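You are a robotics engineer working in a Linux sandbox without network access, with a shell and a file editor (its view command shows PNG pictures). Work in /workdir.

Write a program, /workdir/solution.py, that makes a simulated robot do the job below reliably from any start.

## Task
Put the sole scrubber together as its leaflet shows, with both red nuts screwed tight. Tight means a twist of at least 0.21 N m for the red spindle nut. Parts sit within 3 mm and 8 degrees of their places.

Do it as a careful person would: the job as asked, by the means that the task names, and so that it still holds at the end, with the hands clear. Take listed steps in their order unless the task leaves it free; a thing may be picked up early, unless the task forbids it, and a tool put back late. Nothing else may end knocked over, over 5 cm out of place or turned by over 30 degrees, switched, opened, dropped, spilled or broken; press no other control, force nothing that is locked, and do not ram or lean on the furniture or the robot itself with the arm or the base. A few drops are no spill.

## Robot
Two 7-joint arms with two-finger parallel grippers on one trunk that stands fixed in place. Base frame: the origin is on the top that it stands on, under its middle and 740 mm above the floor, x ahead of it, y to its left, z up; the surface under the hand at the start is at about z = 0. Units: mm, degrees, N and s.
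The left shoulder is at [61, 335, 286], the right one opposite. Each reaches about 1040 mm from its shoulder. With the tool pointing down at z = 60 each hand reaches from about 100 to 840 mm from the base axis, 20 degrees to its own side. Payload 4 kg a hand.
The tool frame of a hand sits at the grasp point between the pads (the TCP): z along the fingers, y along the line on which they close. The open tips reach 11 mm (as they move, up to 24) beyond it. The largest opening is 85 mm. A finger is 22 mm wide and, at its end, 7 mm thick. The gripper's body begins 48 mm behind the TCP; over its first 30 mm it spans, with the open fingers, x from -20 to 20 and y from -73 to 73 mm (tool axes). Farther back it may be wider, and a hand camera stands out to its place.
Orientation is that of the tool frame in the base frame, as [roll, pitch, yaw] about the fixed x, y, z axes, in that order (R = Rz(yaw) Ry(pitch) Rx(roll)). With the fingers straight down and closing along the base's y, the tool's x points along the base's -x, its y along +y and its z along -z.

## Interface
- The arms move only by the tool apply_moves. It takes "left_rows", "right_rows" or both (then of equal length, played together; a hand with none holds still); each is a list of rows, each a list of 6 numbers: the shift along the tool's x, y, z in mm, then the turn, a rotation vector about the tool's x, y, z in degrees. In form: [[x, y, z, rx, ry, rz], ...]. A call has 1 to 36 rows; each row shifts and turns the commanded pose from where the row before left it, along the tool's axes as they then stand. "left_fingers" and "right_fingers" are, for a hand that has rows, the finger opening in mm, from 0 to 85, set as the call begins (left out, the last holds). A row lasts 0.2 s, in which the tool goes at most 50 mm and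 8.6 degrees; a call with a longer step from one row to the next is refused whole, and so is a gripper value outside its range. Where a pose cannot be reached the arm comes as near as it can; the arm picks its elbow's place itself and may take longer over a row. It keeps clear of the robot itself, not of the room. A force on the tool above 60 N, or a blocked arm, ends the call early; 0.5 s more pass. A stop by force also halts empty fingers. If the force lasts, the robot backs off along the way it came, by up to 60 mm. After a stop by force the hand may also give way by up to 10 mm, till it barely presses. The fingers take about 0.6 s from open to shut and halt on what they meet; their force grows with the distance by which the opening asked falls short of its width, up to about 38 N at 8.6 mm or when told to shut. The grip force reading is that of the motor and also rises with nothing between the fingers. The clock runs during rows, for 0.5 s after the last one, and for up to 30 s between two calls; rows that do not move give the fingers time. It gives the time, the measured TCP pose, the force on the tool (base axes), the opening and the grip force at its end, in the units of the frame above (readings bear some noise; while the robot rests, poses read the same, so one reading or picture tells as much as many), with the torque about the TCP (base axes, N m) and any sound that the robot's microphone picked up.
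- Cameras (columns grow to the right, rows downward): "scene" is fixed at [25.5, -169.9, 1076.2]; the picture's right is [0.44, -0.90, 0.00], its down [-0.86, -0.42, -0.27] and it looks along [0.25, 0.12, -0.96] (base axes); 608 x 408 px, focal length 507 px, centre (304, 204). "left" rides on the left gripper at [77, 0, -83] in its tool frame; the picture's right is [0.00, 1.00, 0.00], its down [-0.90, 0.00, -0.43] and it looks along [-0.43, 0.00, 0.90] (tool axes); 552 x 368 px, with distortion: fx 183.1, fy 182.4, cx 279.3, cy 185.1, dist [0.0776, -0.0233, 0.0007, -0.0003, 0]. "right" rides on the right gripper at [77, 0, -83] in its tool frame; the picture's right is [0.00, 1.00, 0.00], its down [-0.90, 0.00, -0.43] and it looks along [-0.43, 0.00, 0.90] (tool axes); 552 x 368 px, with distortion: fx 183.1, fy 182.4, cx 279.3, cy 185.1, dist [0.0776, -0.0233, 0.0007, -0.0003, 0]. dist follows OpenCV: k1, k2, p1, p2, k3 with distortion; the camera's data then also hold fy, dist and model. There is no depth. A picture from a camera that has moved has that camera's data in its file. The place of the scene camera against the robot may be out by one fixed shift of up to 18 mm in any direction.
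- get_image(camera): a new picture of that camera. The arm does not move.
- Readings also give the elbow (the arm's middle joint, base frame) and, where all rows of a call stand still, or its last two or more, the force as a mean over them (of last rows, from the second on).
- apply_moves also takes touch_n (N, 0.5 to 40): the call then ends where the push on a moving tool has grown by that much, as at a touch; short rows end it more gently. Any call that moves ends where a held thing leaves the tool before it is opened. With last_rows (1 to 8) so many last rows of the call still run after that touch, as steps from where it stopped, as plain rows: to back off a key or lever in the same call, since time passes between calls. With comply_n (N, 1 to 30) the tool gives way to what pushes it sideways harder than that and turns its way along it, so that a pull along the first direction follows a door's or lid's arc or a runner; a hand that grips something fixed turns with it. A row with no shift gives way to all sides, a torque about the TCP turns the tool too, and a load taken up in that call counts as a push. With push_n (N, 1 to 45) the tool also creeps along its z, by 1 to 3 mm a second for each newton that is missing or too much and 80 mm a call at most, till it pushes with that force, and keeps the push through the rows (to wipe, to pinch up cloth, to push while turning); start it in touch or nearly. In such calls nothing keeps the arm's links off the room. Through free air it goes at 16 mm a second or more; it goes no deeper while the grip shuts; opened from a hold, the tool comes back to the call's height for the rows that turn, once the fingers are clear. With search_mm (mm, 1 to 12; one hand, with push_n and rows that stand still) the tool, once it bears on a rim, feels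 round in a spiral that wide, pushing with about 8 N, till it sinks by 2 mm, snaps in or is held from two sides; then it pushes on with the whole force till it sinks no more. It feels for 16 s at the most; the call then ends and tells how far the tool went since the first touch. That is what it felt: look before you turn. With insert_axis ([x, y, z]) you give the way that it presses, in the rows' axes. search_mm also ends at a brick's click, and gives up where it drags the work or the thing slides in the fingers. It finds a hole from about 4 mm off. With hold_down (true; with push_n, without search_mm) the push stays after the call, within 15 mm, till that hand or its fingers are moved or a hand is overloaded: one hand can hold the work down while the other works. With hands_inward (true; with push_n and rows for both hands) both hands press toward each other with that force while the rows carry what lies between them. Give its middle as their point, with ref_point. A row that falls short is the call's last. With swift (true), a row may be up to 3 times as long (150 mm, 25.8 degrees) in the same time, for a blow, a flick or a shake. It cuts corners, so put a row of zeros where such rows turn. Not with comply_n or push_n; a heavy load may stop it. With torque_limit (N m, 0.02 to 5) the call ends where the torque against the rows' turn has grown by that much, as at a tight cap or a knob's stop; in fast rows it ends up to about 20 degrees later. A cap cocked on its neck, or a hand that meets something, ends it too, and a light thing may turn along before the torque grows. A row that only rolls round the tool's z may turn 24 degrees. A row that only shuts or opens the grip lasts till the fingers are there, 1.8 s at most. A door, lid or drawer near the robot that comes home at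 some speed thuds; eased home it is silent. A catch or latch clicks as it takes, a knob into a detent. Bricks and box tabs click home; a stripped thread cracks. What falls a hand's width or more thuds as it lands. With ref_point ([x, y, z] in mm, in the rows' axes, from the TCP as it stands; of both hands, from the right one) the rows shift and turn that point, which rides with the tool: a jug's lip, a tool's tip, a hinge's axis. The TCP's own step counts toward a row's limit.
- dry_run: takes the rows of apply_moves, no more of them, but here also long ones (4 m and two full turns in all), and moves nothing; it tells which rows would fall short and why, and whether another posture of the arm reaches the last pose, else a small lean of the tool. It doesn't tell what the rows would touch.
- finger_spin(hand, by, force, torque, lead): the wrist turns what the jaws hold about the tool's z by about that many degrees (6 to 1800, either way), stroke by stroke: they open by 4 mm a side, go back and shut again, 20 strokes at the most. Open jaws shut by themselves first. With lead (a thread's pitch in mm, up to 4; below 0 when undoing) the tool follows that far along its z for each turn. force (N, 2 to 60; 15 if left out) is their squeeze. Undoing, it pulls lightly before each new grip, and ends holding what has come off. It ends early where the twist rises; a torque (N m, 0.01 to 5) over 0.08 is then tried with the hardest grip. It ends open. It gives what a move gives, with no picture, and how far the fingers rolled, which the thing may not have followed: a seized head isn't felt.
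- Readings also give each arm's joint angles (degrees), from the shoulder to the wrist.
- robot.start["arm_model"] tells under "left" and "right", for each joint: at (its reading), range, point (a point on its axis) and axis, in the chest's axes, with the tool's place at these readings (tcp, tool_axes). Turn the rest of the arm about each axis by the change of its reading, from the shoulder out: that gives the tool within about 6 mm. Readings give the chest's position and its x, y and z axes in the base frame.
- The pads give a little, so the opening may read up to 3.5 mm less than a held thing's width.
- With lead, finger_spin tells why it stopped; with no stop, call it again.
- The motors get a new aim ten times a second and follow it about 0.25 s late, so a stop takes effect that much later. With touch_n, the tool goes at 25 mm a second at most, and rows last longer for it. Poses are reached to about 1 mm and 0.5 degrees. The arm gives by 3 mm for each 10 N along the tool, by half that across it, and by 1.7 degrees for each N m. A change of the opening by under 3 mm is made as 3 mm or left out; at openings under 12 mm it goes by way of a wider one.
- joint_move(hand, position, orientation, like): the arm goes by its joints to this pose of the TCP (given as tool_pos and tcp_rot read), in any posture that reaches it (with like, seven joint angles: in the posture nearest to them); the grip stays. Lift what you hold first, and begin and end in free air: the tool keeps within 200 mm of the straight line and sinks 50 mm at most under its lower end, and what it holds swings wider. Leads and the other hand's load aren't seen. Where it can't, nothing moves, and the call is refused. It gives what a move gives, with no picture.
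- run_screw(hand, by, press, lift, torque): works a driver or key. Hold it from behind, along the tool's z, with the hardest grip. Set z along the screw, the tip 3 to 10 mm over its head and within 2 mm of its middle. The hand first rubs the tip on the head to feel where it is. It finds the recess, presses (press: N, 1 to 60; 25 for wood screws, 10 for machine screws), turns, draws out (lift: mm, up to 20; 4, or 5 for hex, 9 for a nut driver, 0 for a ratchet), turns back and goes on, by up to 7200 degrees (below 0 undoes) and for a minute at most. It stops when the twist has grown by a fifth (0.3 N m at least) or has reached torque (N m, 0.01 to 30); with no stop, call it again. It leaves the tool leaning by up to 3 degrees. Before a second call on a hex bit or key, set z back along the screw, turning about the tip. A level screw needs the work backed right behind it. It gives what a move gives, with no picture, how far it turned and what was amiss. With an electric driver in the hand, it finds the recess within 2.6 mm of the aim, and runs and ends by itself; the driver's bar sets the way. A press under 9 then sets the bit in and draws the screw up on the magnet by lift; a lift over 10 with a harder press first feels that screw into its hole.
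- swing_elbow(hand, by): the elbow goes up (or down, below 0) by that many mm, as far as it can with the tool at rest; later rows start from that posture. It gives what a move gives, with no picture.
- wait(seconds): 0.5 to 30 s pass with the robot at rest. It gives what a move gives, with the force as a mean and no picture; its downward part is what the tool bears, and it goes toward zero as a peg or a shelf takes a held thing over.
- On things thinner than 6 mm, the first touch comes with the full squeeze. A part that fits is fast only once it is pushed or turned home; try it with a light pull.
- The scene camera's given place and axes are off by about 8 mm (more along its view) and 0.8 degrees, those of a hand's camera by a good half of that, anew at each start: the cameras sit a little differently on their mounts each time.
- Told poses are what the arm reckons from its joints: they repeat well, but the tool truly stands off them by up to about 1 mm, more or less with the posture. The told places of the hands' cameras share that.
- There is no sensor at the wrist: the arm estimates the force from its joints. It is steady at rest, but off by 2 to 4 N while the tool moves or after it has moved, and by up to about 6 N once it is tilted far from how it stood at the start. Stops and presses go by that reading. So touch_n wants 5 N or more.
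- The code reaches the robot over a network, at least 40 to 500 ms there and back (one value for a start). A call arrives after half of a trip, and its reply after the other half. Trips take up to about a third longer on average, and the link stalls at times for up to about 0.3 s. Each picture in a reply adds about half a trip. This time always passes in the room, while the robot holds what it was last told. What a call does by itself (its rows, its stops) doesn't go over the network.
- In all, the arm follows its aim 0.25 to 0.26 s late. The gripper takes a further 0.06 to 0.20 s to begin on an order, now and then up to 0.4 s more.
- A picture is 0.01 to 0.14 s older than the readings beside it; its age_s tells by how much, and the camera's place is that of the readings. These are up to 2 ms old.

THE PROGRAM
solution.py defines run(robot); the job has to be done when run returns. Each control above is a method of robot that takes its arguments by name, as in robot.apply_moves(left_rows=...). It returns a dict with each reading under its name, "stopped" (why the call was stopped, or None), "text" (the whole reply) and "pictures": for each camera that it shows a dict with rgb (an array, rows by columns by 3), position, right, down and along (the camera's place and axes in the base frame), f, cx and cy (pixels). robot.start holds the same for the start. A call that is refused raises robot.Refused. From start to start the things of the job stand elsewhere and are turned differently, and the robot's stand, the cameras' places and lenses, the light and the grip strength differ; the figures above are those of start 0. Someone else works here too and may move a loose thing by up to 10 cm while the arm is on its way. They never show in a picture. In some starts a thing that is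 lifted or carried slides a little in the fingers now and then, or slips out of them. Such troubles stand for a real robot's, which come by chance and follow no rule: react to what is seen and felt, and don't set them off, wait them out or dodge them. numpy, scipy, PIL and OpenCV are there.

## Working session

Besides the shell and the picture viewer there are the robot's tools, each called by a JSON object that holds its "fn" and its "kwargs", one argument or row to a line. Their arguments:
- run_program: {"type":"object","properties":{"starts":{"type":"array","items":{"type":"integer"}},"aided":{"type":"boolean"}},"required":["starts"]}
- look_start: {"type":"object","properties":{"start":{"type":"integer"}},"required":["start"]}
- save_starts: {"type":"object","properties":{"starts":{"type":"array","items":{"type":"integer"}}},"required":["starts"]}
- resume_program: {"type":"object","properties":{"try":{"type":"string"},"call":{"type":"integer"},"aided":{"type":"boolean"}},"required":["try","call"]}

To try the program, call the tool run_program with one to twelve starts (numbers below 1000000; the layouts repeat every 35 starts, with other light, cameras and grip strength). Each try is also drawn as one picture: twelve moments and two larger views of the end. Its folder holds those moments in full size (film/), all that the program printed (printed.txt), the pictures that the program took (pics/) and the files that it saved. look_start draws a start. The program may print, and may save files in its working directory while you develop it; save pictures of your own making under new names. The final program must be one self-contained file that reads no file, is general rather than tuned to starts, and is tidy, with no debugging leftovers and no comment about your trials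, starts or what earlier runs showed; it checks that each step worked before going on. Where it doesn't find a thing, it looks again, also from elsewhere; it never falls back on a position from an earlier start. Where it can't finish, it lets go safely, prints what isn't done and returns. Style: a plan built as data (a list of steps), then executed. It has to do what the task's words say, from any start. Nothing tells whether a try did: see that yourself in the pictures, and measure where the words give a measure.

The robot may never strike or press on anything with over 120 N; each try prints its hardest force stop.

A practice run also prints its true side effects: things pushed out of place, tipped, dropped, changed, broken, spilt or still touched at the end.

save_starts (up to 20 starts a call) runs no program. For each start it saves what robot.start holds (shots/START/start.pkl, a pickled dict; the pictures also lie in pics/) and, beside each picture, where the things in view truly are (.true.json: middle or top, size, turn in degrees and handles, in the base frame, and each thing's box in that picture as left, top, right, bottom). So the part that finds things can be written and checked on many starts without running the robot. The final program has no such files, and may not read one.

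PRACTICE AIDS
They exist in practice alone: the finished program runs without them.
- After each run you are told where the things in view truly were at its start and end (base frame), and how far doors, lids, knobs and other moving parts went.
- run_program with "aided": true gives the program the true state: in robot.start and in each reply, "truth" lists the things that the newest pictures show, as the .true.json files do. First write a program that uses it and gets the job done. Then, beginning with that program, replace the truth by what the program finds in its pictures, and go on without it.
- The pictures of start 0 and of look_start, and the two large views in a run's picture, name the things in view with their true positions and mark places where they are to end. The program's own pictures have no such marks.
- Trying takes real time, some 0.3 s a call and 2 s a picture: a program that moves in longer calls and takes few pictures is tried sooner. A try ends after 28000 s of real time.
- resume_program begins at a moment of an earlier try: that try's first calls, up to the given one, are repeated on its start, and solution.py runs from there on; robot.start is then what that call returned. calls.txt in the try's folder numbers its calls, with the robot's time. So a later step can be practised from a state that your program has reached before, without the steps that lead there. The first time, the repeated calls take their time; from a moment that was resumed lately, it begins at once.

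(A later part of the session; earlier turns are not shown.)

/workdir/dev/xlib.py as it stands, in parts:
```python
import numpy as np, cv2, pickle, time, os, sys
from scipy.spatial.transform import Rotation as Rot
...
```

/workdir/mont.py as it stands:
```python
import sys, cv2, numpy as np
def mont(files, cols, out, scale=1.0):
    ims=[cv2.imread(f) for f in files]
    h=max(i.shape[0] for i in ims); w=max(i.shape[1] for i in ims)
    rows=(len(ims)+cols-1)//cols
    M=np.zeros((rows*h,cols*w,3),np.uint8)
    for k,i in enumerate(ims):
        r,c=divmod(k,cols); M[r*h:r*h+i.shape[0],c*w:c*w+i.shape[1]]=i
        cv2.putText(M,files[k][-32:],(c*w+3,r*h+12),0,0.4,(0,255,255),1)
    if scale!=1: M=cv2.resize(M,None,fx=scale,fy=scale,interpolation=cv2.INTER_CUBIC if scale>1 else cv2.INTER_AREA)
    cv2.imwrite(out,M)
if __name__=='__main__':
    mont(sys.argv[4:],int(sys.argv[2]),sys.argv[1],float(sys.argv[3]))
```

{"fn": "run_program", "kwargs": {
  "starts": [0,2,8,13],
  "aided": true
}}

```text
start 0: the program ran to its end; ended at 89 s after 34 calls; force stops 0; side effects: none; picture: runs/006_start0/film.png
truly, at the start (base frame, mm): black brush ring middle [160.0, -18.0, 9.0], turned 155.0 degrees; blue brush ring middle [486.0, 230.0, 9.0], turned -63.0 degrees; white brush ring middle [392.0, 217.0, 9.0], turned -172.0 degrees; flange middle [310.0, 187.0, 5.0], turned 133.0 degrees; flange middle [213.0, 321.0, 5.0], turned 146.0 degrees; splash guard middle [421.0, 327.0, 31.0], turned 48.0 degrees; black brush ring middle [375.0, -239.0, 9.0], turned 120.0 degrees; blue brush ring middle [399.0, -371.0, 9.0], turned -150.0 degrees; white brush ring middle [293.0, -33.0, 9.0], turned 20.0 degrees; flange middle [265.0, -346.0,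 5.0], turned 140.0 degrees; flange middle [277.0, -210.0, 5.0], turned -52.0 degrees; splash guard middle [525.0, -307.0, 31.0], turned 119.0 degrees; flat sole brush middle [175.0, 174.0, 16.0], turned 141.0 degrees; red spindle nut middle [292.0, 264.0, 7.0], turned 159.0 degrees; red spindle nut middle [263.0, -132.0, 7.0], turned 14.0 degrees; scrubber leaflet middle [630.0, -35.0, 133.0], turned -90.0 degrees
truly, at the end (base frame, mm): black brush ring middle [160.0, -18.0, 9.0], turned 155.0 degrees; blue brush ring middle [486.0, 230.0, 9.0], turned -63.0 degrees; white brush ring middle [392.0, 217.0, 9.0], turned -172.0 degrees; flange middle [310.0, 187.0, 5.0], turned 133.0 degrees; flange middle [213.0, 321.0, 5.0], turned 146.0 degrees; splash guard middle [421.0, 327.0, 31.0], turned 48.0 degrees; black brush ring middle [375.0, -239.0, 9.0], turned 120.0 degrees; blue brush ring middle [399.0, -371.0, 9.0], turned -150.0 degrees; white brush ring middle [293.0, -33.0, 9.0], turned 20.0 degrees; flange middle [265.0, -346.0, 5.0], turned 140.0 degrees; flange middle [277.0, -210.0, 5.0], turned -52.0 degrees; splash guard middle [525.0, -307.0, 31.0], turned 119.0 degrees; flat sole brush middle [175.0, 174.0, 16.0], turned 141.0 degrees; red spindle nut middle [292.0, 264.0, 7.0], turned 159.0 degrees; red spindle nut middle [263.0, -132.0, 7.0], turned 14.0 degrees; worn stud middle [412.0, 420.0, 133.0], turned -90.0 degrees
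clk 4.9 1.7s
jm right [385.2 -20.8 215. ] err [-0.28  0.24 -0.3 ] [-0.1 -0.1 -0.2] stop None q [45.1, 23.8, 2.4, 94.0, -1.1, 62.1, 127.8] clk 9.2 1.7s
shot cal 0.6s
jm right [385.2 -20.8 215. ] err [-0.58 -0.16 -0.3 ] [ 0.1 -0.1 -0.1] stop None q [43.2, 23.9, -0.2, 93.8, 0.1, 62.4, 36.7] clk 14.9 2.1s
shot cal 0.7s
jm right [385.2 -20.8 215. ] err [-0.08  0.34 -0.1 ] [ 0.1 -0.  -0.2] stop None q [43.5, 23.9, 0.2, 93.9, -0.1, 62.2, -53.1] clk 20.5 2.0s
shot cal 0.7s
jm right [385.2 -20.8 215. ] err [-0.28 -0.36  0.2 ] [0.3 0.  0. ] stop None q [43.8, 23.7, 0.5, 94.1, -0.1, 62.0, -128.3] clk 25.3 1.7s
shot cal 0.5s
jm right [ 223 -120  260] err [ 0.2 -0.5 -0.3] [0.1 0.3 0.2] stop None q [44.1, -2.3, -7.5, 118.2, -0.2, 64.0, -51.8] clk 30.2 1.8s
shot sur 0.6s
jm right [ 320 -320  260] err [-0.1 -0.3 -0.1] [-0.   0.1  0.2] stop None q [10.7, -3.5, 8.4, 119.2, 0.5, 64.2, 7.3] clk 34.3 1.3s
shot sur 0.5s
jm right [ 380 -320  260] err [-0.1  0.5 -0.4] [0.  0.1 0. ] stop None q [2.3, 4.9, 0.9, 110.7, -0.2, 64.4, 88.6] clk 39.4 1.4s
shot sur 0.7s
jm right [ 480 -300  290] err [ 0.3 -0.3  0. ] [-0.1  0.1  0. ] stop None q [1.3, 16.7, -3.3, 89.8, 0.8, 73.6, 165.3] clk 44.3 1.5s
shot sur 0.6s
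jm right [ 350 -330  480] err [-0.3 -0.1  0.8] [-0.2 -0.1  0.2] stop None q [1.4, -2.0, 1.6, 76.5, 0.0, 105.2, 120.0] clk 47.8 1.4s
jm left [385.2 -20.8 215. ] err [-0.28 -0.06 -0.4 ] [-0.  0. -0.] stop None q [45.4, 27.6, -2.5, 87.9, 1.3, 64.5, 126.8] clk 52.0 1.9s
shot cal 0.7s
jm left [385.2 -20.8 215. ] err [ 0.22  0.44 -0.3 ] [-0.2 -0.1 -0.1] stop None q [46.7, 27.6, -0.2, 87.7, -0.1, 64.9, 38.0] clk 57.6 2.3s
shot cal 0.7s
jm left [385.2 -20.8 215. ] err [-0.18 -0.16  0.1 ] [-0.2 -0.1 -0.1] stop None q [47.0, 27.4, 0.1, 88.0, -0.3, 64.5, -51.9] clk 63.1 1.9s
shot cal 0.7s
jm left [385.2 -20.8 215. ] err [ 0.42 -0.06 -0.1 ] [ 0.  -0.2  0.3] stop None q [47.8, 27.4, 1.4, 88.0, -0.8, 64.5, -141.0] clk 68.7 1.9s
shot cal 0.6s
jm left [223 120 260] err [0.1 0.1 0. ] [ 0.   0.1 -0.1] stop None q [46.7, -2.2, -5.0, 118.0, -0.2, 64.2, -51.8] clk 74.3 1.6s
shot sur 0.6s
jm left [320 320 260] err [ 0.2  0.  -0.3] [ 0.1  0.2 -0.2] stop None q [3.5, -3.3, 1.4, 119.0, 0.2, 64.1, 7.7] clk 78.3 1.4s
shot sur 0.6s
jm left [380 320 260] err [ 0.1  0.2 -0.2] [ 0. -0. -0.] stop None q [2.5, 5.0, 1.1, 110.6, -0.1, 64.4, 88.7] clk 83.5 1.2s
shot sur 0.6s
jm left [480 300 290] err [-0.1 -0.3 -0.2] [ 0.   0.2 -0.1] stop None q [1.7, 16.8, -2.9, 89.8, 0.8, 73.7, 165.2] clk 88.5 1.6s
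shot sur 0.5s

start 2: the program ran to its end; ended at 106 s after 34 calls; force stops 0; side effects: none; picture: runs/006_start2/film.png
truly, at the start (base frame, mm): black brush ring middle [117.0, 142.0, 9.0], turned 104.0 degrees; blue brush ring middle [326.0, 242.0, 9.0], turned -3.0 degrees; white brush ring middle [434.0, 320.0, 9.0], turned 105.0 degrees; flange middle [216.0, 59.0, 5.0], turned -108.0 degrees; flange middle [92.0, 47.0, 5.0], turned 37.0 degrees; splash guard middle [290.0, 368.0, 31.0], turned -2.0 degrees; black brush ring middle [413.0, -267.0, 9.0], turned 55.0 degrees; blue brush ring middle [356.0, -163.0, 9.0], turned 13.0 degrees; white brush ring middle [222.0, -188.0, 9.0], turned 164.0 degrees; flange middle [435.0, -166.0, 5.0], turned 92.0 degrees; flange middle [256.0, -325.0, 5.0], turned -77.0 degrees; splash guard middle [141.0, -61.0, 31.0], turned 140.0 degrees; flat sole brush middle [247.0, -96.0, 16.0], turned 77.0 degrees; red spindle nut middle [188.0, 144.0, 7.0], turned 41.0 degrees; red spindle nut middle [562.0, -257.0, 7.0], turned -156.0 degrees; scrubber leaflet middle [570.0, 28.0, 133.0], turned -91.0 degrees
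truly, at the end (base frame, mm): black brush ring middle [117.0, 142.0, 9.0], turned 104.0 degrees; blue brush ring middle [326.0, 242.0, 9.0], turned -3.0 degrees; white brush ring middle [434.0, 320.0, 9.0], turned 105.0 degrees; flange middle [216.0, 59.0, 5.0], turned -108.0 degrees; flange middle [92.0, 47.0, 5.0], turned 37.0 degrees; splash guard middle [290.0, 368.0, 31.0], turned -2.0 degrees; black brush ring middle [413.0, -267.0, 9.0], turned 55.0 degrees; blue brush ring middle [356.0, -163.0, 9.0], turned 13.0 degrees; white brush ring middle [222.0, -188.0, 9.0], turned 164.0 degrees; flange middle [435.0, -166.0, 5.0], turned 92.0 degrees; flange middle [256.0, -325.0, 5.0], turned -77.0 degrees; splash guard middle [141.0, -61.0, 31.0], turned 140.0 degrees; flat sole brush middle [247.0, -96.0, 16.0], turned 77.0 degrees; red spindle nut middle [188.0, 144.0, 7.0], turned 41.0 degrees; red spindle nut middle [562.0, -257.0, 7.0], turned -156.0 degrees; worn stud middle [362.0, 470.0, 133.0], turned -90.0 degrees
 clk 5.2 1.6s
jm right [348.3  30.3 215. ] err [-0.05 -0.05 -0.2 ] [-0.2  0.1 -0.1] stop None q [49.4, 25.4, -2.4, 91.4, 1.0, 63.1, 118.0] clk 18.6 4.7s
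shot cal 0.7s
jm right [348.3  30.3 215. ] err [ 0.05 -0.35 -0.1 ] [ 0.1 -0.  -0.2] stop None q [51.0, 25.5, 0.0, 91.3, -0.1, 63.4, 29.2] clk 24.6 1.7s
shot cal 0.7s
jm right [348.3  30.3 215. ] err [0.05 0.35 0.  ] [0.2 0.  0.2] stop None q [51.3, 25.3, 0.2, 91.5, -0.2, 63.0, -61.2] clk 30.6 2.0s
shot cal 0.7s
jm right [348.3  30.3 215. ] err [-0.15  0.05 -0.3 ] [-0.1 -0.1  0.2] stop None q [52.0, 25.4, 1.3, 91.4, -0.8, 63.2, -135.6] clk 35.9 1.9s
shot cal 0.6s
jm right [ 223 -120  260] err [-0.1  0.2 -0.2] [0.1 0.  0.3] stop None q [45.0, -2.2, -6.6, 118.0, -0.3, 64.1, -51.8] clk 41.6 2.0s
shot sur 0.6s
jm right [ 320 -320  260] err [ 0.  -0.7  0.1] [ 0.2 -0.2  0.3] stop None q [10.5, -3.3, 8.5, 119.0, 0.3, 64.4, 7.5] clk 46.1 1.4s
shot sur 0.6s
jm right [ 380 -320  260] err [-0.1 -0.2  0.1] [-0.1 -0.   0.3] stop None q [2.1, 4.8, 0.7, 110.7, -0.1, 64.3, 88.3] clk 51.7 2.0s
shot sur 0.6s
jm right [ 480 -300  290] err [-0.1  0.4  0.1] [-0.1  0.1  0.2] stop None q [1.1, 16.7, -3.6, 89.8, 1.0, 73.6, 164.9] clk 57.1 1.6s
shot sur 0.5s
jm right [ 350 -330  480] err [-0.3  0.3 -0.1] [0.  0.  0.1] stop None q [1.1, -1.9, 1.2, 76.5, 0.0, 105.3, 120.1] clk 60.9 0.8s
jm left [348.3  30.3 215. ] err [-0.25  0.05 -0.5 ] [-0.1  0.2  0. ] stop None q [44.5, 20.1, -1.8, 99.9, 0.6, 60.2, 128.5] clk 65.3 1.1s
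shot cal 0.6s
jm left [348.3  30.3 215. ] err [ 0.15 -0.25 -0.2 ] [-0.1 -0.1 -0.1] stop None q [45.7, 20.1, -0.3, 99.8, 0.1, 60.3, 38.8] clk 71.3 2.1s
shot cal 0.6s
jm left [348.3  30.3 215. ] err [-0.35 -0.25 -0.3 ] [-0.1 -0.1 -0.1] stop None q [47.0, 19.9, 1.5, 100.1, -0.8, 60.0, -50.3] clk 77.3 2.1s
shot cal 0.6s
jm left [348.3  30.3 215. ] err [0.35 0.15 0.  ] [0.1 0.  0.3] stop None q [47.5, 19.9, 2.2, 100.0, -0.9, 60.2, -139.7] clk 83.4 2.2s
shot cal 0.7s
jm left [223 120 260] err [0.3 0.2 0.3] [ 0.  -0.  -0.2] stop None q [46.2, -2.2, -5.4, 117.9, -0.2, 64.3, -51.8] clk 89.4 2.3s
shot sur 0.6s
jm left [320 320 260] err [-0.2  0.7 -0.3] [-0.2 -0.   0.1] stop None q [1.8, -3.2, 0.3, 118.9, -0.3, 64.2, 8.7] clk 94.0 1.7s
shot sur 0.6s
jm left [380 320 260] err [-0.1 -0.2  0. ] [-0.1  0.2  0.1] stop None q [1.0, 5.1, -0.4, 110.5, -0.2, 64.5, 88.7] clk 99.5 1.6s
shot sur 0.7s
jm left [480 300 290] err [ 0.3  0.  -0.4] [0.1 0.2 0.1] stop None q [0.8, 16.8, -4.0, 89.8, 1.1, 73.6, 165.1] clk 104.9 1.4s
shot sur 0.6s

start 8: the program ran to its end; ended at 106 s after 34 calls; force stops 0; side effects: none; picture: runs/006_start8/film.png
truly, at the start (base frame, mm): black brush ring middle [281.0, 151.0, 9.0], turned -160.0 degrees; blue brush ring middle [417.0, 260.0, 9.0], turned -51.0 degrees; white brush ring middle [142.0, 73.0, 9.0], turned -106.0 degrees; flange middle [194.0, -247.0, 5.0], turned 165.0 degrees; flange middle [205.0, -173.0, 5.0], turned 116.0 degrees; splash guard middle [424.0, 76.0, 31.0], turned 61.0 degrees; black brush ring middle [423.0, -408.0, 9.0], turned -23.0 degrees; blue brush ring middle [183.0, -350.0, 9.0], turned -55.0 degrees; white brush ring middle [527.0, -447.0, 9.0], turned -40.0 degrees; flange middle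 [276.0, -324.0, 5.0], turned 137.0 degrees; flange middle [85.0, -484.0, 5.0], turned -160.0 degrees; splash guard middle [306.0, -432.0, 31.0], turned -7.0 degrees; flat sole brush middle [199.0, -57.0, 16.0], turned -26.0 degrees; red spindle nut middle [311.0, 53.0, 7.0], turned -170.0 degrees; scrubber leaflet middle [582.0, -170.0, 133.0], turned -90.0 degrees; worn stud middle [362.0, 270.0, 133.0], turned -90.0 degrees
truly, at the end (base frame, mm): black brush ring middle [281.0, 151.0, 9.0], turned -160.0 degrees; blue brush ring middle [417.0, 260.0, 9.0], turned -51.0 degrees; white brush ring middle [142.0, 73.0, 9.0], turned -106.0 degrees; flange middle [194.0, -247.0, 5.0], turned 165.0 degrees; flange middle [205.0, -173.0, 5.0], turned 116.0 degrees; splash guard middle [424.0, 76.0, 31.0], turned 61.0 degrees; black brush ring middle [423.0, -408.0, 9.0], turned -23.0 degrees; blue brush ring middle [183.0, -350.0, 9.0], turned -55.0 degrees; white brush ring middle [527.0, -447.0, 9.0], turned -40.0 degrees; flange middle [276.0, -324.0, 5.0], turned 137.0 degrees; flange middle [85.0, -484.0, 5.0], turned -160.0 degrees; splash guard middle [306.0, -432.0, 31.0], turned -7.0 degrees; flat sole brush middle [199.0, -57.0, 16.0], turned -26.0 degrees; red spindle nut middle [311.0, 53.0, 7.0], turned -170.0 degrees; red spindle nut middle [79.0, -410.0, 7.0], turned 30.0 degrees; worn stud middle [364.0, 330.0, 133.0], turned -90.0 degrees
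err [-0.02 -0.49  0.1 ] [-0.1 -0.2  0.1] stop None q [22.8, 12.8, -3.1, 110.3, 0.9, 56.7, 138.6] clk 20.3 5.3s
shot cal 0.6s
jm right [ 382.6 -175.6  215. ] err [ 0.18  0.41 -0.4 ] [ 0.2 -0.1 -0.1] stop None q [25.4, 13.1, 0.0, 110.0, -0.1, 57.1, 49.8] clk 26.2 2.2s
shot cal 0.8s
jm right [ 382.6 -175.6  215. ] err [-0.02  0.41 -0.1 ] [ 0.1 -0.  -0. ] stop None q [25.4, 12.9, 0.1, 110.2, -0.2, 56.9, -40.2] clk 32.1 2.0s
shot cal 0.7s
jm right [ 382.6 -175.6  215. ] err [ 0.28  0.11 -0.3 ] [ 0.1 -0.2  0.1] stop None q [26.4, 12.8, 1.3, 110.3, -0.4, 56.6, -130.0] clk 38.0 1.9s
shot cal 0.6s
jm right [ 223 -120  260] err [-0.2  0.2  0.4] [0.  0.2 0. ] stop None q [38.0, -2.1, -13.5, 117.8, -0.4, 64.2, -51.4] clk 43.4 1.8s
shot sur 0.6s
jm right [ 320 -320  260] err [ 0.3 -0.2 -0.1] [ 0.1 -0.2  0.2] stop None q [3.3, -3.0, 1.5, 118.7, 0.0, 64.5, 8.0] clk 47.9 1.6s
shot sur 0.5s
jm right [ 380 -320  260] err [ 0.7  0.4 -0.2] [-0.   0.  -0.1] stop None q [2.3, 5.0, 0.7, 110.5, -0.1, 64.4, 88.6] clk 53.5 2.0s
shot sur 0.6s
jm right [ 480 -300  290] err [ 0.2 -0.3  0. ] [-0.2  0.2  0.1] stop None q [4.1, 16.7, 0.5, 89.9, -0.4, 73.6, 166.4] clk 58.8 1.7s
shot sur 0.5s
jm right [ 350 -330  480] err [-0.1 -0.2  0.5] [-0.2  0.  -0.1] stop None q [4.7, -2.1, 4.9, 76.7, 0.0, 105.2, 120.3] clk 62.6 1.2s
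jm left [ 382.6 -175.6  215. ] err [-0.32 -0.09 -0.8 ] [-0.2  0.2  0.1] stop None q [56.4, 44.3, -2.1, 57.5, 1.4, 78.6, 117.0] clk 66.5 1.3s
shot cal 0.6s
jm left [ 382.6 -175.6  215. ] err [-0.62 -0.39 -0.3 ] [-0.2 -0.1  0.3] stop None q [56.9, 44.1, -1.0, 57.6, 0.6, 78.5, 27.5] clk 72.4 1.8s
shot cal 0.7s
jm left [ 382.6 -175.6  215. ] err [ 0.18 -0.09  0.  ] [-0.2 -0.2 -0. ] stop None q [57.2, 43.9, 0.0, 58.0, -0.2, 78.0, -62.2] clk 78.2 1.9s
shot cal 0.6s
jm left [ 382.6 -175.6  215. ] err [ 0.38 -0.09  0.  ] [-0.2  0.  -0. ] stop None q [57.9, 43.9, 1.0, 57.9, -0.6, 78.1, -152.0] clk 84.1 1.9s
shot cal 0.7s
jm left [223 120 260] err [ 0.1 -0.1  0.3] [-0.1  0.2  0. ] stop None q [46.9, -2.4, -4.9, 118.1, -0.1, 64.1, -51.6] clk 90.5 1.9s
shot sur 0.6s
jm left [320 320 260] err [ 0.   0.2 -0.4] [-0.1 -0.   0.1] stop None q [2.5, -3.1, 0.7, 118.9, -0.1, 64.2, 8.4] clk 94.8 1.3s
shot sur 0.6s
jm left [380 320 260] err [-0.2 -0.1  0. ] [-0.2 -0.1 -0.3] stop None q [1.7, 5.1, 0.1, 110.5, 0.1, 64.6, 88.1] clk 100.3 1.8s
shot sur 0.7s
jm left [480 300 290] err [-0.3 -0.1 -0.4] [-0.   0.1  0.1] stop None q [2.9, 16.7, -1.4, 89.9, 0.4, 73.5, 165.7] clk 105.8 1.3s
shot sur 0.6s

start 13: the program ran to its end; ended at 89 s after 34 calls; force stops 0; side effects: none; picture: runs/006_start13/film.png
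truly, at the start (base frame, mm): black brush ring middle [350.0, 289.0, 9.0], turned 81.0 degrees; blue brush ring middle [565.0, 309.0, 9.0], turned 158.0 degrees; white brush ring middle [400.0, 395.0, 9.0], turned 102.0 degrees; flange middle [293.0, 363.0, 5.0], turned -27.0 degrees; flange middle [273.0, 266.0, 5.0], turned 90.0 degrees; splash guard middle [449.0, 259.0, 31.0], turned 6.0 degrees; black brush ring middle [452.0, -183.0, 9.0], turned -108.0 degrees; blue brush ring middle [461.0, -336.0, 9.0], turned 68.0 degrees; white brush ring middle [278.0, -236.0, 9.0], turned -40.0 degrees; flange middle [372.0, -205.0, 5.0], turned -166.0 degrees; flange middle [218.0, -123.0, 5.0], turned 168.0 degrees; splash guard middle [235.0, -6.0, 31.0], turned 116.0 degrees; flat sole brush middle [258.0, 145.0, 16.0], turned 68.0 degrees; red spindle nut middle [159.0, 331.0, 7.0], turned 143.0 degrees; red spindle nut middle [195.0, -217.0, 7.0], turned -123.0 degrees; worn stud middle [412.0, 470.0, 133.0], turned -90.0 degrees
truly, at the end (base frame, mm): black brush ring middle [350.0, 289.0, 9.0], turned 81.0 degrees; blue brush ring middle [565.0, 309.0, 9.0], turned 158.0 degrees; white brush ring middle [400.0, 395.0, 9.0], turned 102.0 degrees; flange middle [293.0, 363.0, 5.0], turned -27.0 degrees; flange middle [273.0, 266.0, 5.0], turned 90.0 degrees; splash guard middle [449.0, 259.0, 31.0], turned 6.0 degrees; black brush ring middle [452.0, -183.0, 9.0], turned -108.0 degrees; blue brush ring middle [461.0, -336.0, 9.0], turned 68.0 degrees; white brush ring middle [278.0, -236.0, 9.0], turned -40.0 degrees; flange middle [372.0, -205.0, 5.0], turned -166.0 degrees; flange middle [218.0, -123.0, 5.0], turned 168.0 degrees; splash guard middle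 [235.0, -6.0, 31.0], turned 116.0 degrees; flat sole brush middle [258.0, 145.0, 16.0], turned 68.0 degrees; red spindle nut middle [159.0, 331.0, 7.0], turned 143.0 degrees; red spindle nut middle [195.0, -217.0, 7.0], turned -123.0 degrees; worn stud middle [412.0, 470.0, 133.0], turned -90.0 degrees
 clk 6.4 2.0s
jm right [386.4  39.  215. ] err [0.33 0.15 0.2 ] [-0.  -0.1 -0.1] stop None q [47.5, 29.3, -1.4, 84.8, 0.9, 65.9, 120.9] clk 9.2 1.1s
shot cal 0.5s
jm right [386.4  39.  215. ] err [0.43 0.25 0.1 ] [ 0.  -0.1  0.1] stop None q [47.7, 29.4, -1.1, 84.6, 0.5, 66.0, 31.1] clk 14.8 2.1s
shot cal 0.9s
jm right [386.4  39.  215. ] err [ 0.03 -0.05 -0.2 ] [-0.  0. -0.] stop None q [48.6, 29.3, 0.4, 84.9, -0.2, 65.9, -58.2] clk 20.4 1.7s
shot cal 0.6s
jm right [386.4  39.  215. ] err [ 0.53 -0.25 -0.3 ] [0.2 0.  0.1] stop None q [50.1, 29.2, 2.6, 85.1, -1.2, 65.7, -132.4] clk 25.2 1.9s
shot cal 0.5s
jm right [ 223 -120  260] err [-0.3 -0.1  0. ] [0.1 0.1 0.3] stop None q [46.2, -2.3, -5.6, 118.1, -0.2, 64.1, -51.9] clk 30.3 2.0s
shot sur 0.9s
jm right [ 320 -320  260] err [-0.3 -0.2 -0.3] [ 0.2 -0.2  0.2] stop None q [10.4, -3.3, 8.3, 119.0, 0.3, 64.4, 7.5] clk 34.4 1.5s
shot sur 0.6s
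jm right [ 380 -320  260] err [-0.7  0.2 -0.4] [0.1 0.  0.2] stop None q [2.4, 4.9, 1.0, 110.7, -0.1, 64.4, 88.4] clk 39.5 1.9s
shot sur 0.6s
jm right [ 480 -300  290] err [ 0.   0.  -0.2] [ 0.2 -0.1  0.1] stop None q [1.6, 16.6, -3.3, 90.0, 1.2, 73.3, 164.8] clk 44.5 1.7s
shot sur 0.5s
jm right [ 350 -330  480] err [-0.4 -0.4  0.5] [-0.2 -0.3  0.1] stop None q [1.5, -2.1, 1.6, 76.7, 0.2, 105.1, 120.0] clk 47.8 1.1s
jm left [386.4  39.  215. ] err [ 0.33 -0.35  0.4 ] [-0.2 -0.2 -0.1] stop None q [40.2, 22.6, -2.0, 95.8, 1.2, 61.6, 132.2] clk 52.3 1.5s
shot cal 0.7s
jm left [386.4  39.  215. ] err [-0.37 -0.35 -0.2 ] [-0.   0.  -0.2] stop None q [41.0, 22.5, -0.9, 96.1, 0.4, 61.4, 42.8] clk 57.9 1.9s
shot cal 0.7s
jm left [386.4  39.  215. ] err [ 0.03 -0.25  0.  ] [-0.2 -0.1  0.2] stop None q [41.6, 22.5, 0.2, 96.1, -0.3, 61.4, -46.1] clk 63.6 1.9s
shot cal 0.6s
jm left [386.4  39.  215. ] err [ 0.13 -0.05 -0.2 ] [-0.1 -0.1  0.1] stop None q [42.9, 22.4, 2.0, 96.2, -0.9, 61.3, -135.6] clk 69.2 1.7s
shot cal 0.6s
jm left [223 120 260] err [-0.6  0.3 -0.5] [ 0.1  0.1 -0. ] stop None q [45.8, -2.2, -6.1, 118.0, -0.2, 64.2, -51.7] clk 74.5 1.7s
shot sur 0.6s
jm left [320 320 260] err [-0.4 -0.3 -0.1] [-0.1  0.1 -0.3] stop None q [9.8, -3.4, 7.5, 119.2, 0.4, 64.2, 7.3] clk 78.5 1.5s
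shot sur 0.5s
jm left [380 320 260] err [ 0.3 -0.4  0. ] [ 0.1 -0.  -0.1] stop None q [0.9, 4.9, -0.8, 110.6, 0.1, 64.4, 88.2] clk 83.7 1.7s
shot sur 0.6s
jm left [480 300 290] err [-0.5  0.  -0.4] [ 0.3  0.1 -0.1] stop None q [3.2, 16.5, -0.8, 90.1, 0.0, 73.3, 166.0] clk 88.6 1.5s
shot sur 0.5s
```

```bash
cd /workdir; ls runs; cut -c1-200 runs/*_start13/printed.txt | grep -v ^shot
```

```text
002_start1
003_start0
004_start0
005_start1
006_start0
006_start13
006_start2
006_start8
(4.9149322509765625, ((406.369140625, 39.04779815673828), (139.50453186035156, 294.4194641113281), 0.16530480980873108))
jm left [350 330 480] err [ 0.2 -0.1 -0.3] [ 0.2 -0.2  0.1] stop None q [9.2, -2.1, 8.7, 76.8, 0.6, 105.2, 59.7] clk 6.4 2.0s
jm right [386.4  39.  215. ] err [0.33 0.15 0.2 ] [-0.  -0.1 -0.1] stop None q [47.5, 29.3, -1.4, 84.8, 0.9, 65.9, 120.9] clk 9.2 1.1s
jm right [386.4  39.  215. ] err [0.43 0.25 0.1 ] [ 0.  -0.1  0.1] stop None q [47.7, 29.4, -1.1, 84.6, 0.5, 66.0, 31.1] clk 14.8 2.1s
jm right [386.4  39.  215. ] err [ 0.03 -0.05 -0.2 ] [-0.  0. -0.] stop None q [48.6, 29.3, 0.4, 84.9, -0.2, 65.9, -58.2] clk 20.4 1.7s
jm right [386.4  39.  215. ] err [ 0.53 -0.25 -0.3 ] [0.2 0.  0.1] stop None q [50.1, 29.2, 2.6, 85.1, -1.2, 65.7, -132.4] clk 25.2 1.9s
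jm right [ 223 -120  260] err [-0.3 -0.1  0. ] [0.1 0.1 0.3] stop None q [46.2, -2.3, -5.6, 118.1, -0.2, 64.1, -51.9] clk 30.3 2.0s
jm right [ 320 -320  260] err [-0.3 -0.2 -0.3] [ 0.2 -0.2  0.2] stop None q [10.4, -3.3, 8.3, 119.0, 0.3, 64.4, 7.5] clk 34.4 1.5s
jm right [ 380 -320  260] err [-0.7  0.2 -0.4] [0.1 0.  0.2] stop None q [2.4, 4.9, 1.0, 110.7, -0.1, 64.4, 88.4] clk 39.5 1.9s
jm right [ 480 -300  290] err [ 0.   0.  -0.2] [ 0.2 -0.1  0.1] stop None q [1.6, 16.6, -3.3, 90.0, 1.2, 73.3, 164.8] clk 44.5 1.7s
jm right [ 350 -330  480] err [-0.4 -0.4  0.5] [-0.2 -0.3  0.1] stop None q [1.5, -2.1, 1.6, 76.7, 0.2, 105.1, 120.0] clk 47.8 1.1s
jm left [386.4  39.  215. ] err [ 0.33 -0.35  0.4 ] [-0.2 -0.2 -0.1] stop None q [40.2, 22.6, -2.0, 95.8, 1.2, 61.6, 132.2] clk 52.3 1.5s
jm left [386.4  39.  215. ] err [-0.37 -0.35 -0.2 ] [-0.   0.  -0.2] stop None q [41.0, 22.5, -0.9, 96.1, 0.4, 61.4, 42.8] clk 57.9 1.9s
jm left [386.4  39.  215. ] err [ 0.03 -0.25  0.  ] [-0.2 -0.1  0.2] stop None q [41.6, 22.5, 0.2, 96.1, -0.3, 61.4, -46.1] clk 63.6 1.9s
jm left [386.4  39.  215. ] err [ 0.13 -0.05 -0.2 ] [-0.1 -0.1  0.1] stop None q [42.9, 22.4, 2.0, 96.2, -0.9, 61.3, -135.6] clk 69.2 1.7s
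jm left [223 120 260] err [-0.6  0.3 -0.5] [ 0.1  0.1 -0. ] stop None q [45.8, -2.2, -6.1, 118.0, -0.2, 64.2, -51.7] clk 74.5 1.7s
jm left [320 320 260] err [-0.4 -0.3 -0.1] [-0.1  0.1 -0.3] stop None q [9.8, -3.4, 7.5, 119.2, 0.4, 64.2, 7.3] clk 78.5 1.5s
jm left [380 320 260] err [ 0.3 -0.4  0. ] [ 0.1 -0.  -0.1] stop None q [0.9, 4.9, -0.8, 110.6, 0.1, 64.4, 88.2] clk 83.7 1.7s
jm left [480 300 290] err [-0.5  0.  -0.4] [ 0.3  0.1 -0.1] stop None q [3.2, 16.5, -0.8, 90.1, 0.0, 73.3, 166.0] clk 88.6 1.5s
```

```bash
cd /workdir; python3 - <<'E'
from mont import mont
import glob
f=sorted(glob.glob('runs/006_start8/x*sur.png'))+sorted(glob.glob('runs/006_start2/x*sur.png'))[:4]
mont(f,3,'viz/m1.png',1.1)
E
```

```text
(no output)
```

View /workdir/viz/m1.png

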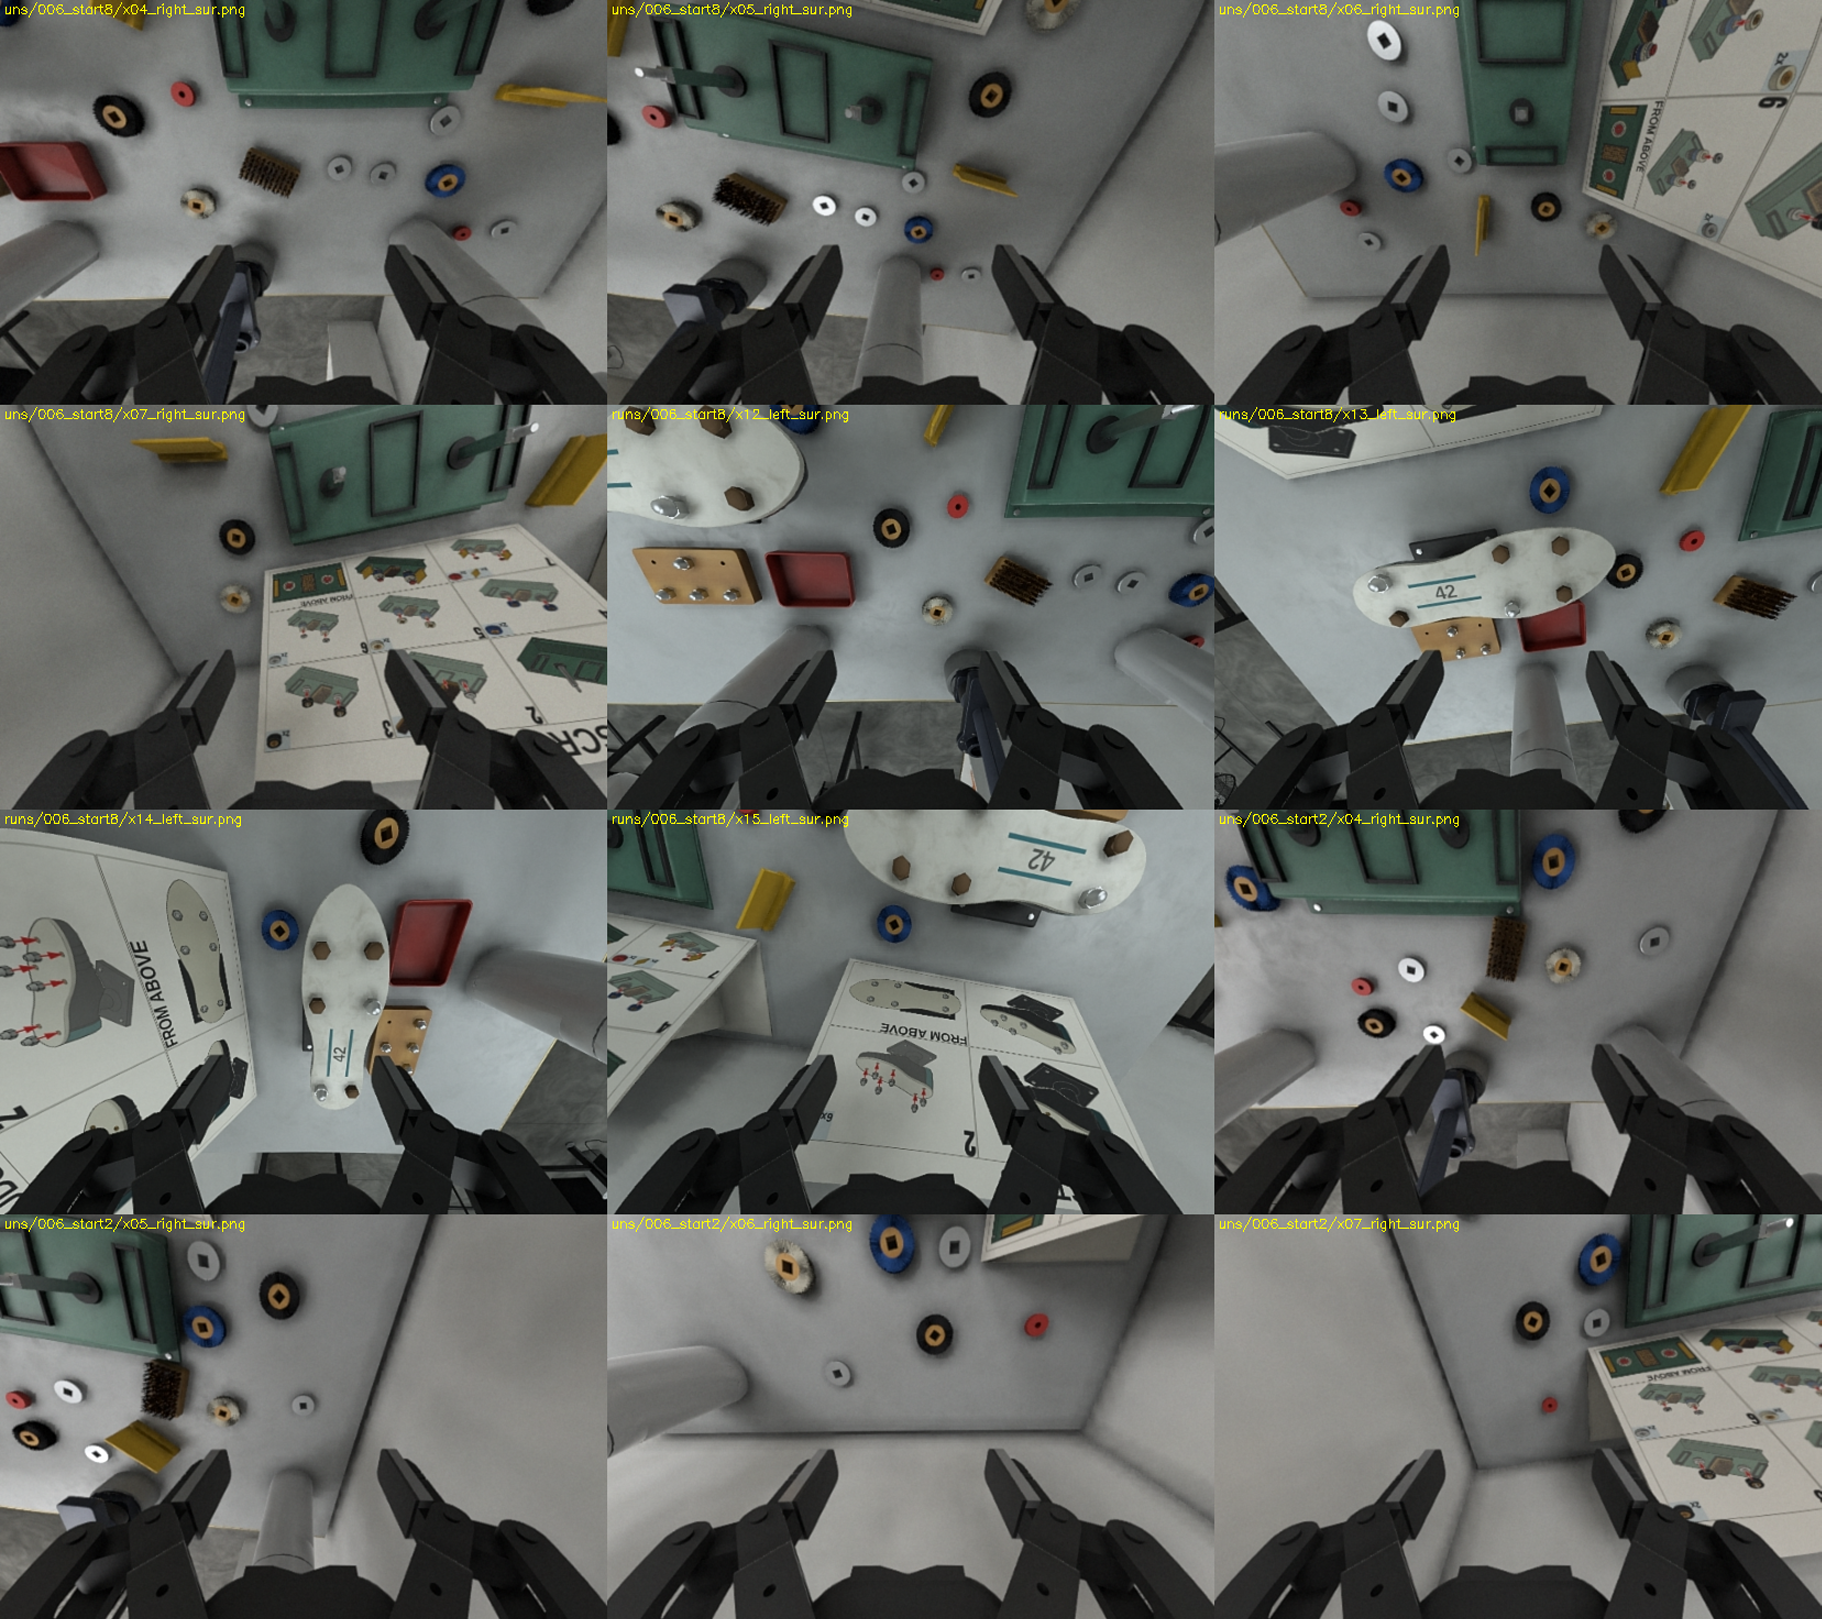

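```bash
cd /workdir; sed -i 's/^import numpy as np, cv2, pickle, time, os, sys/&\n_pr=print\ndef print(*a): _pr(*a,file=open("log.txt","a"))/' dev/xlib.py; cat dev/xlib.py dev/kin.py dev/e4.py > solution.py
```

```text
(no output)
```

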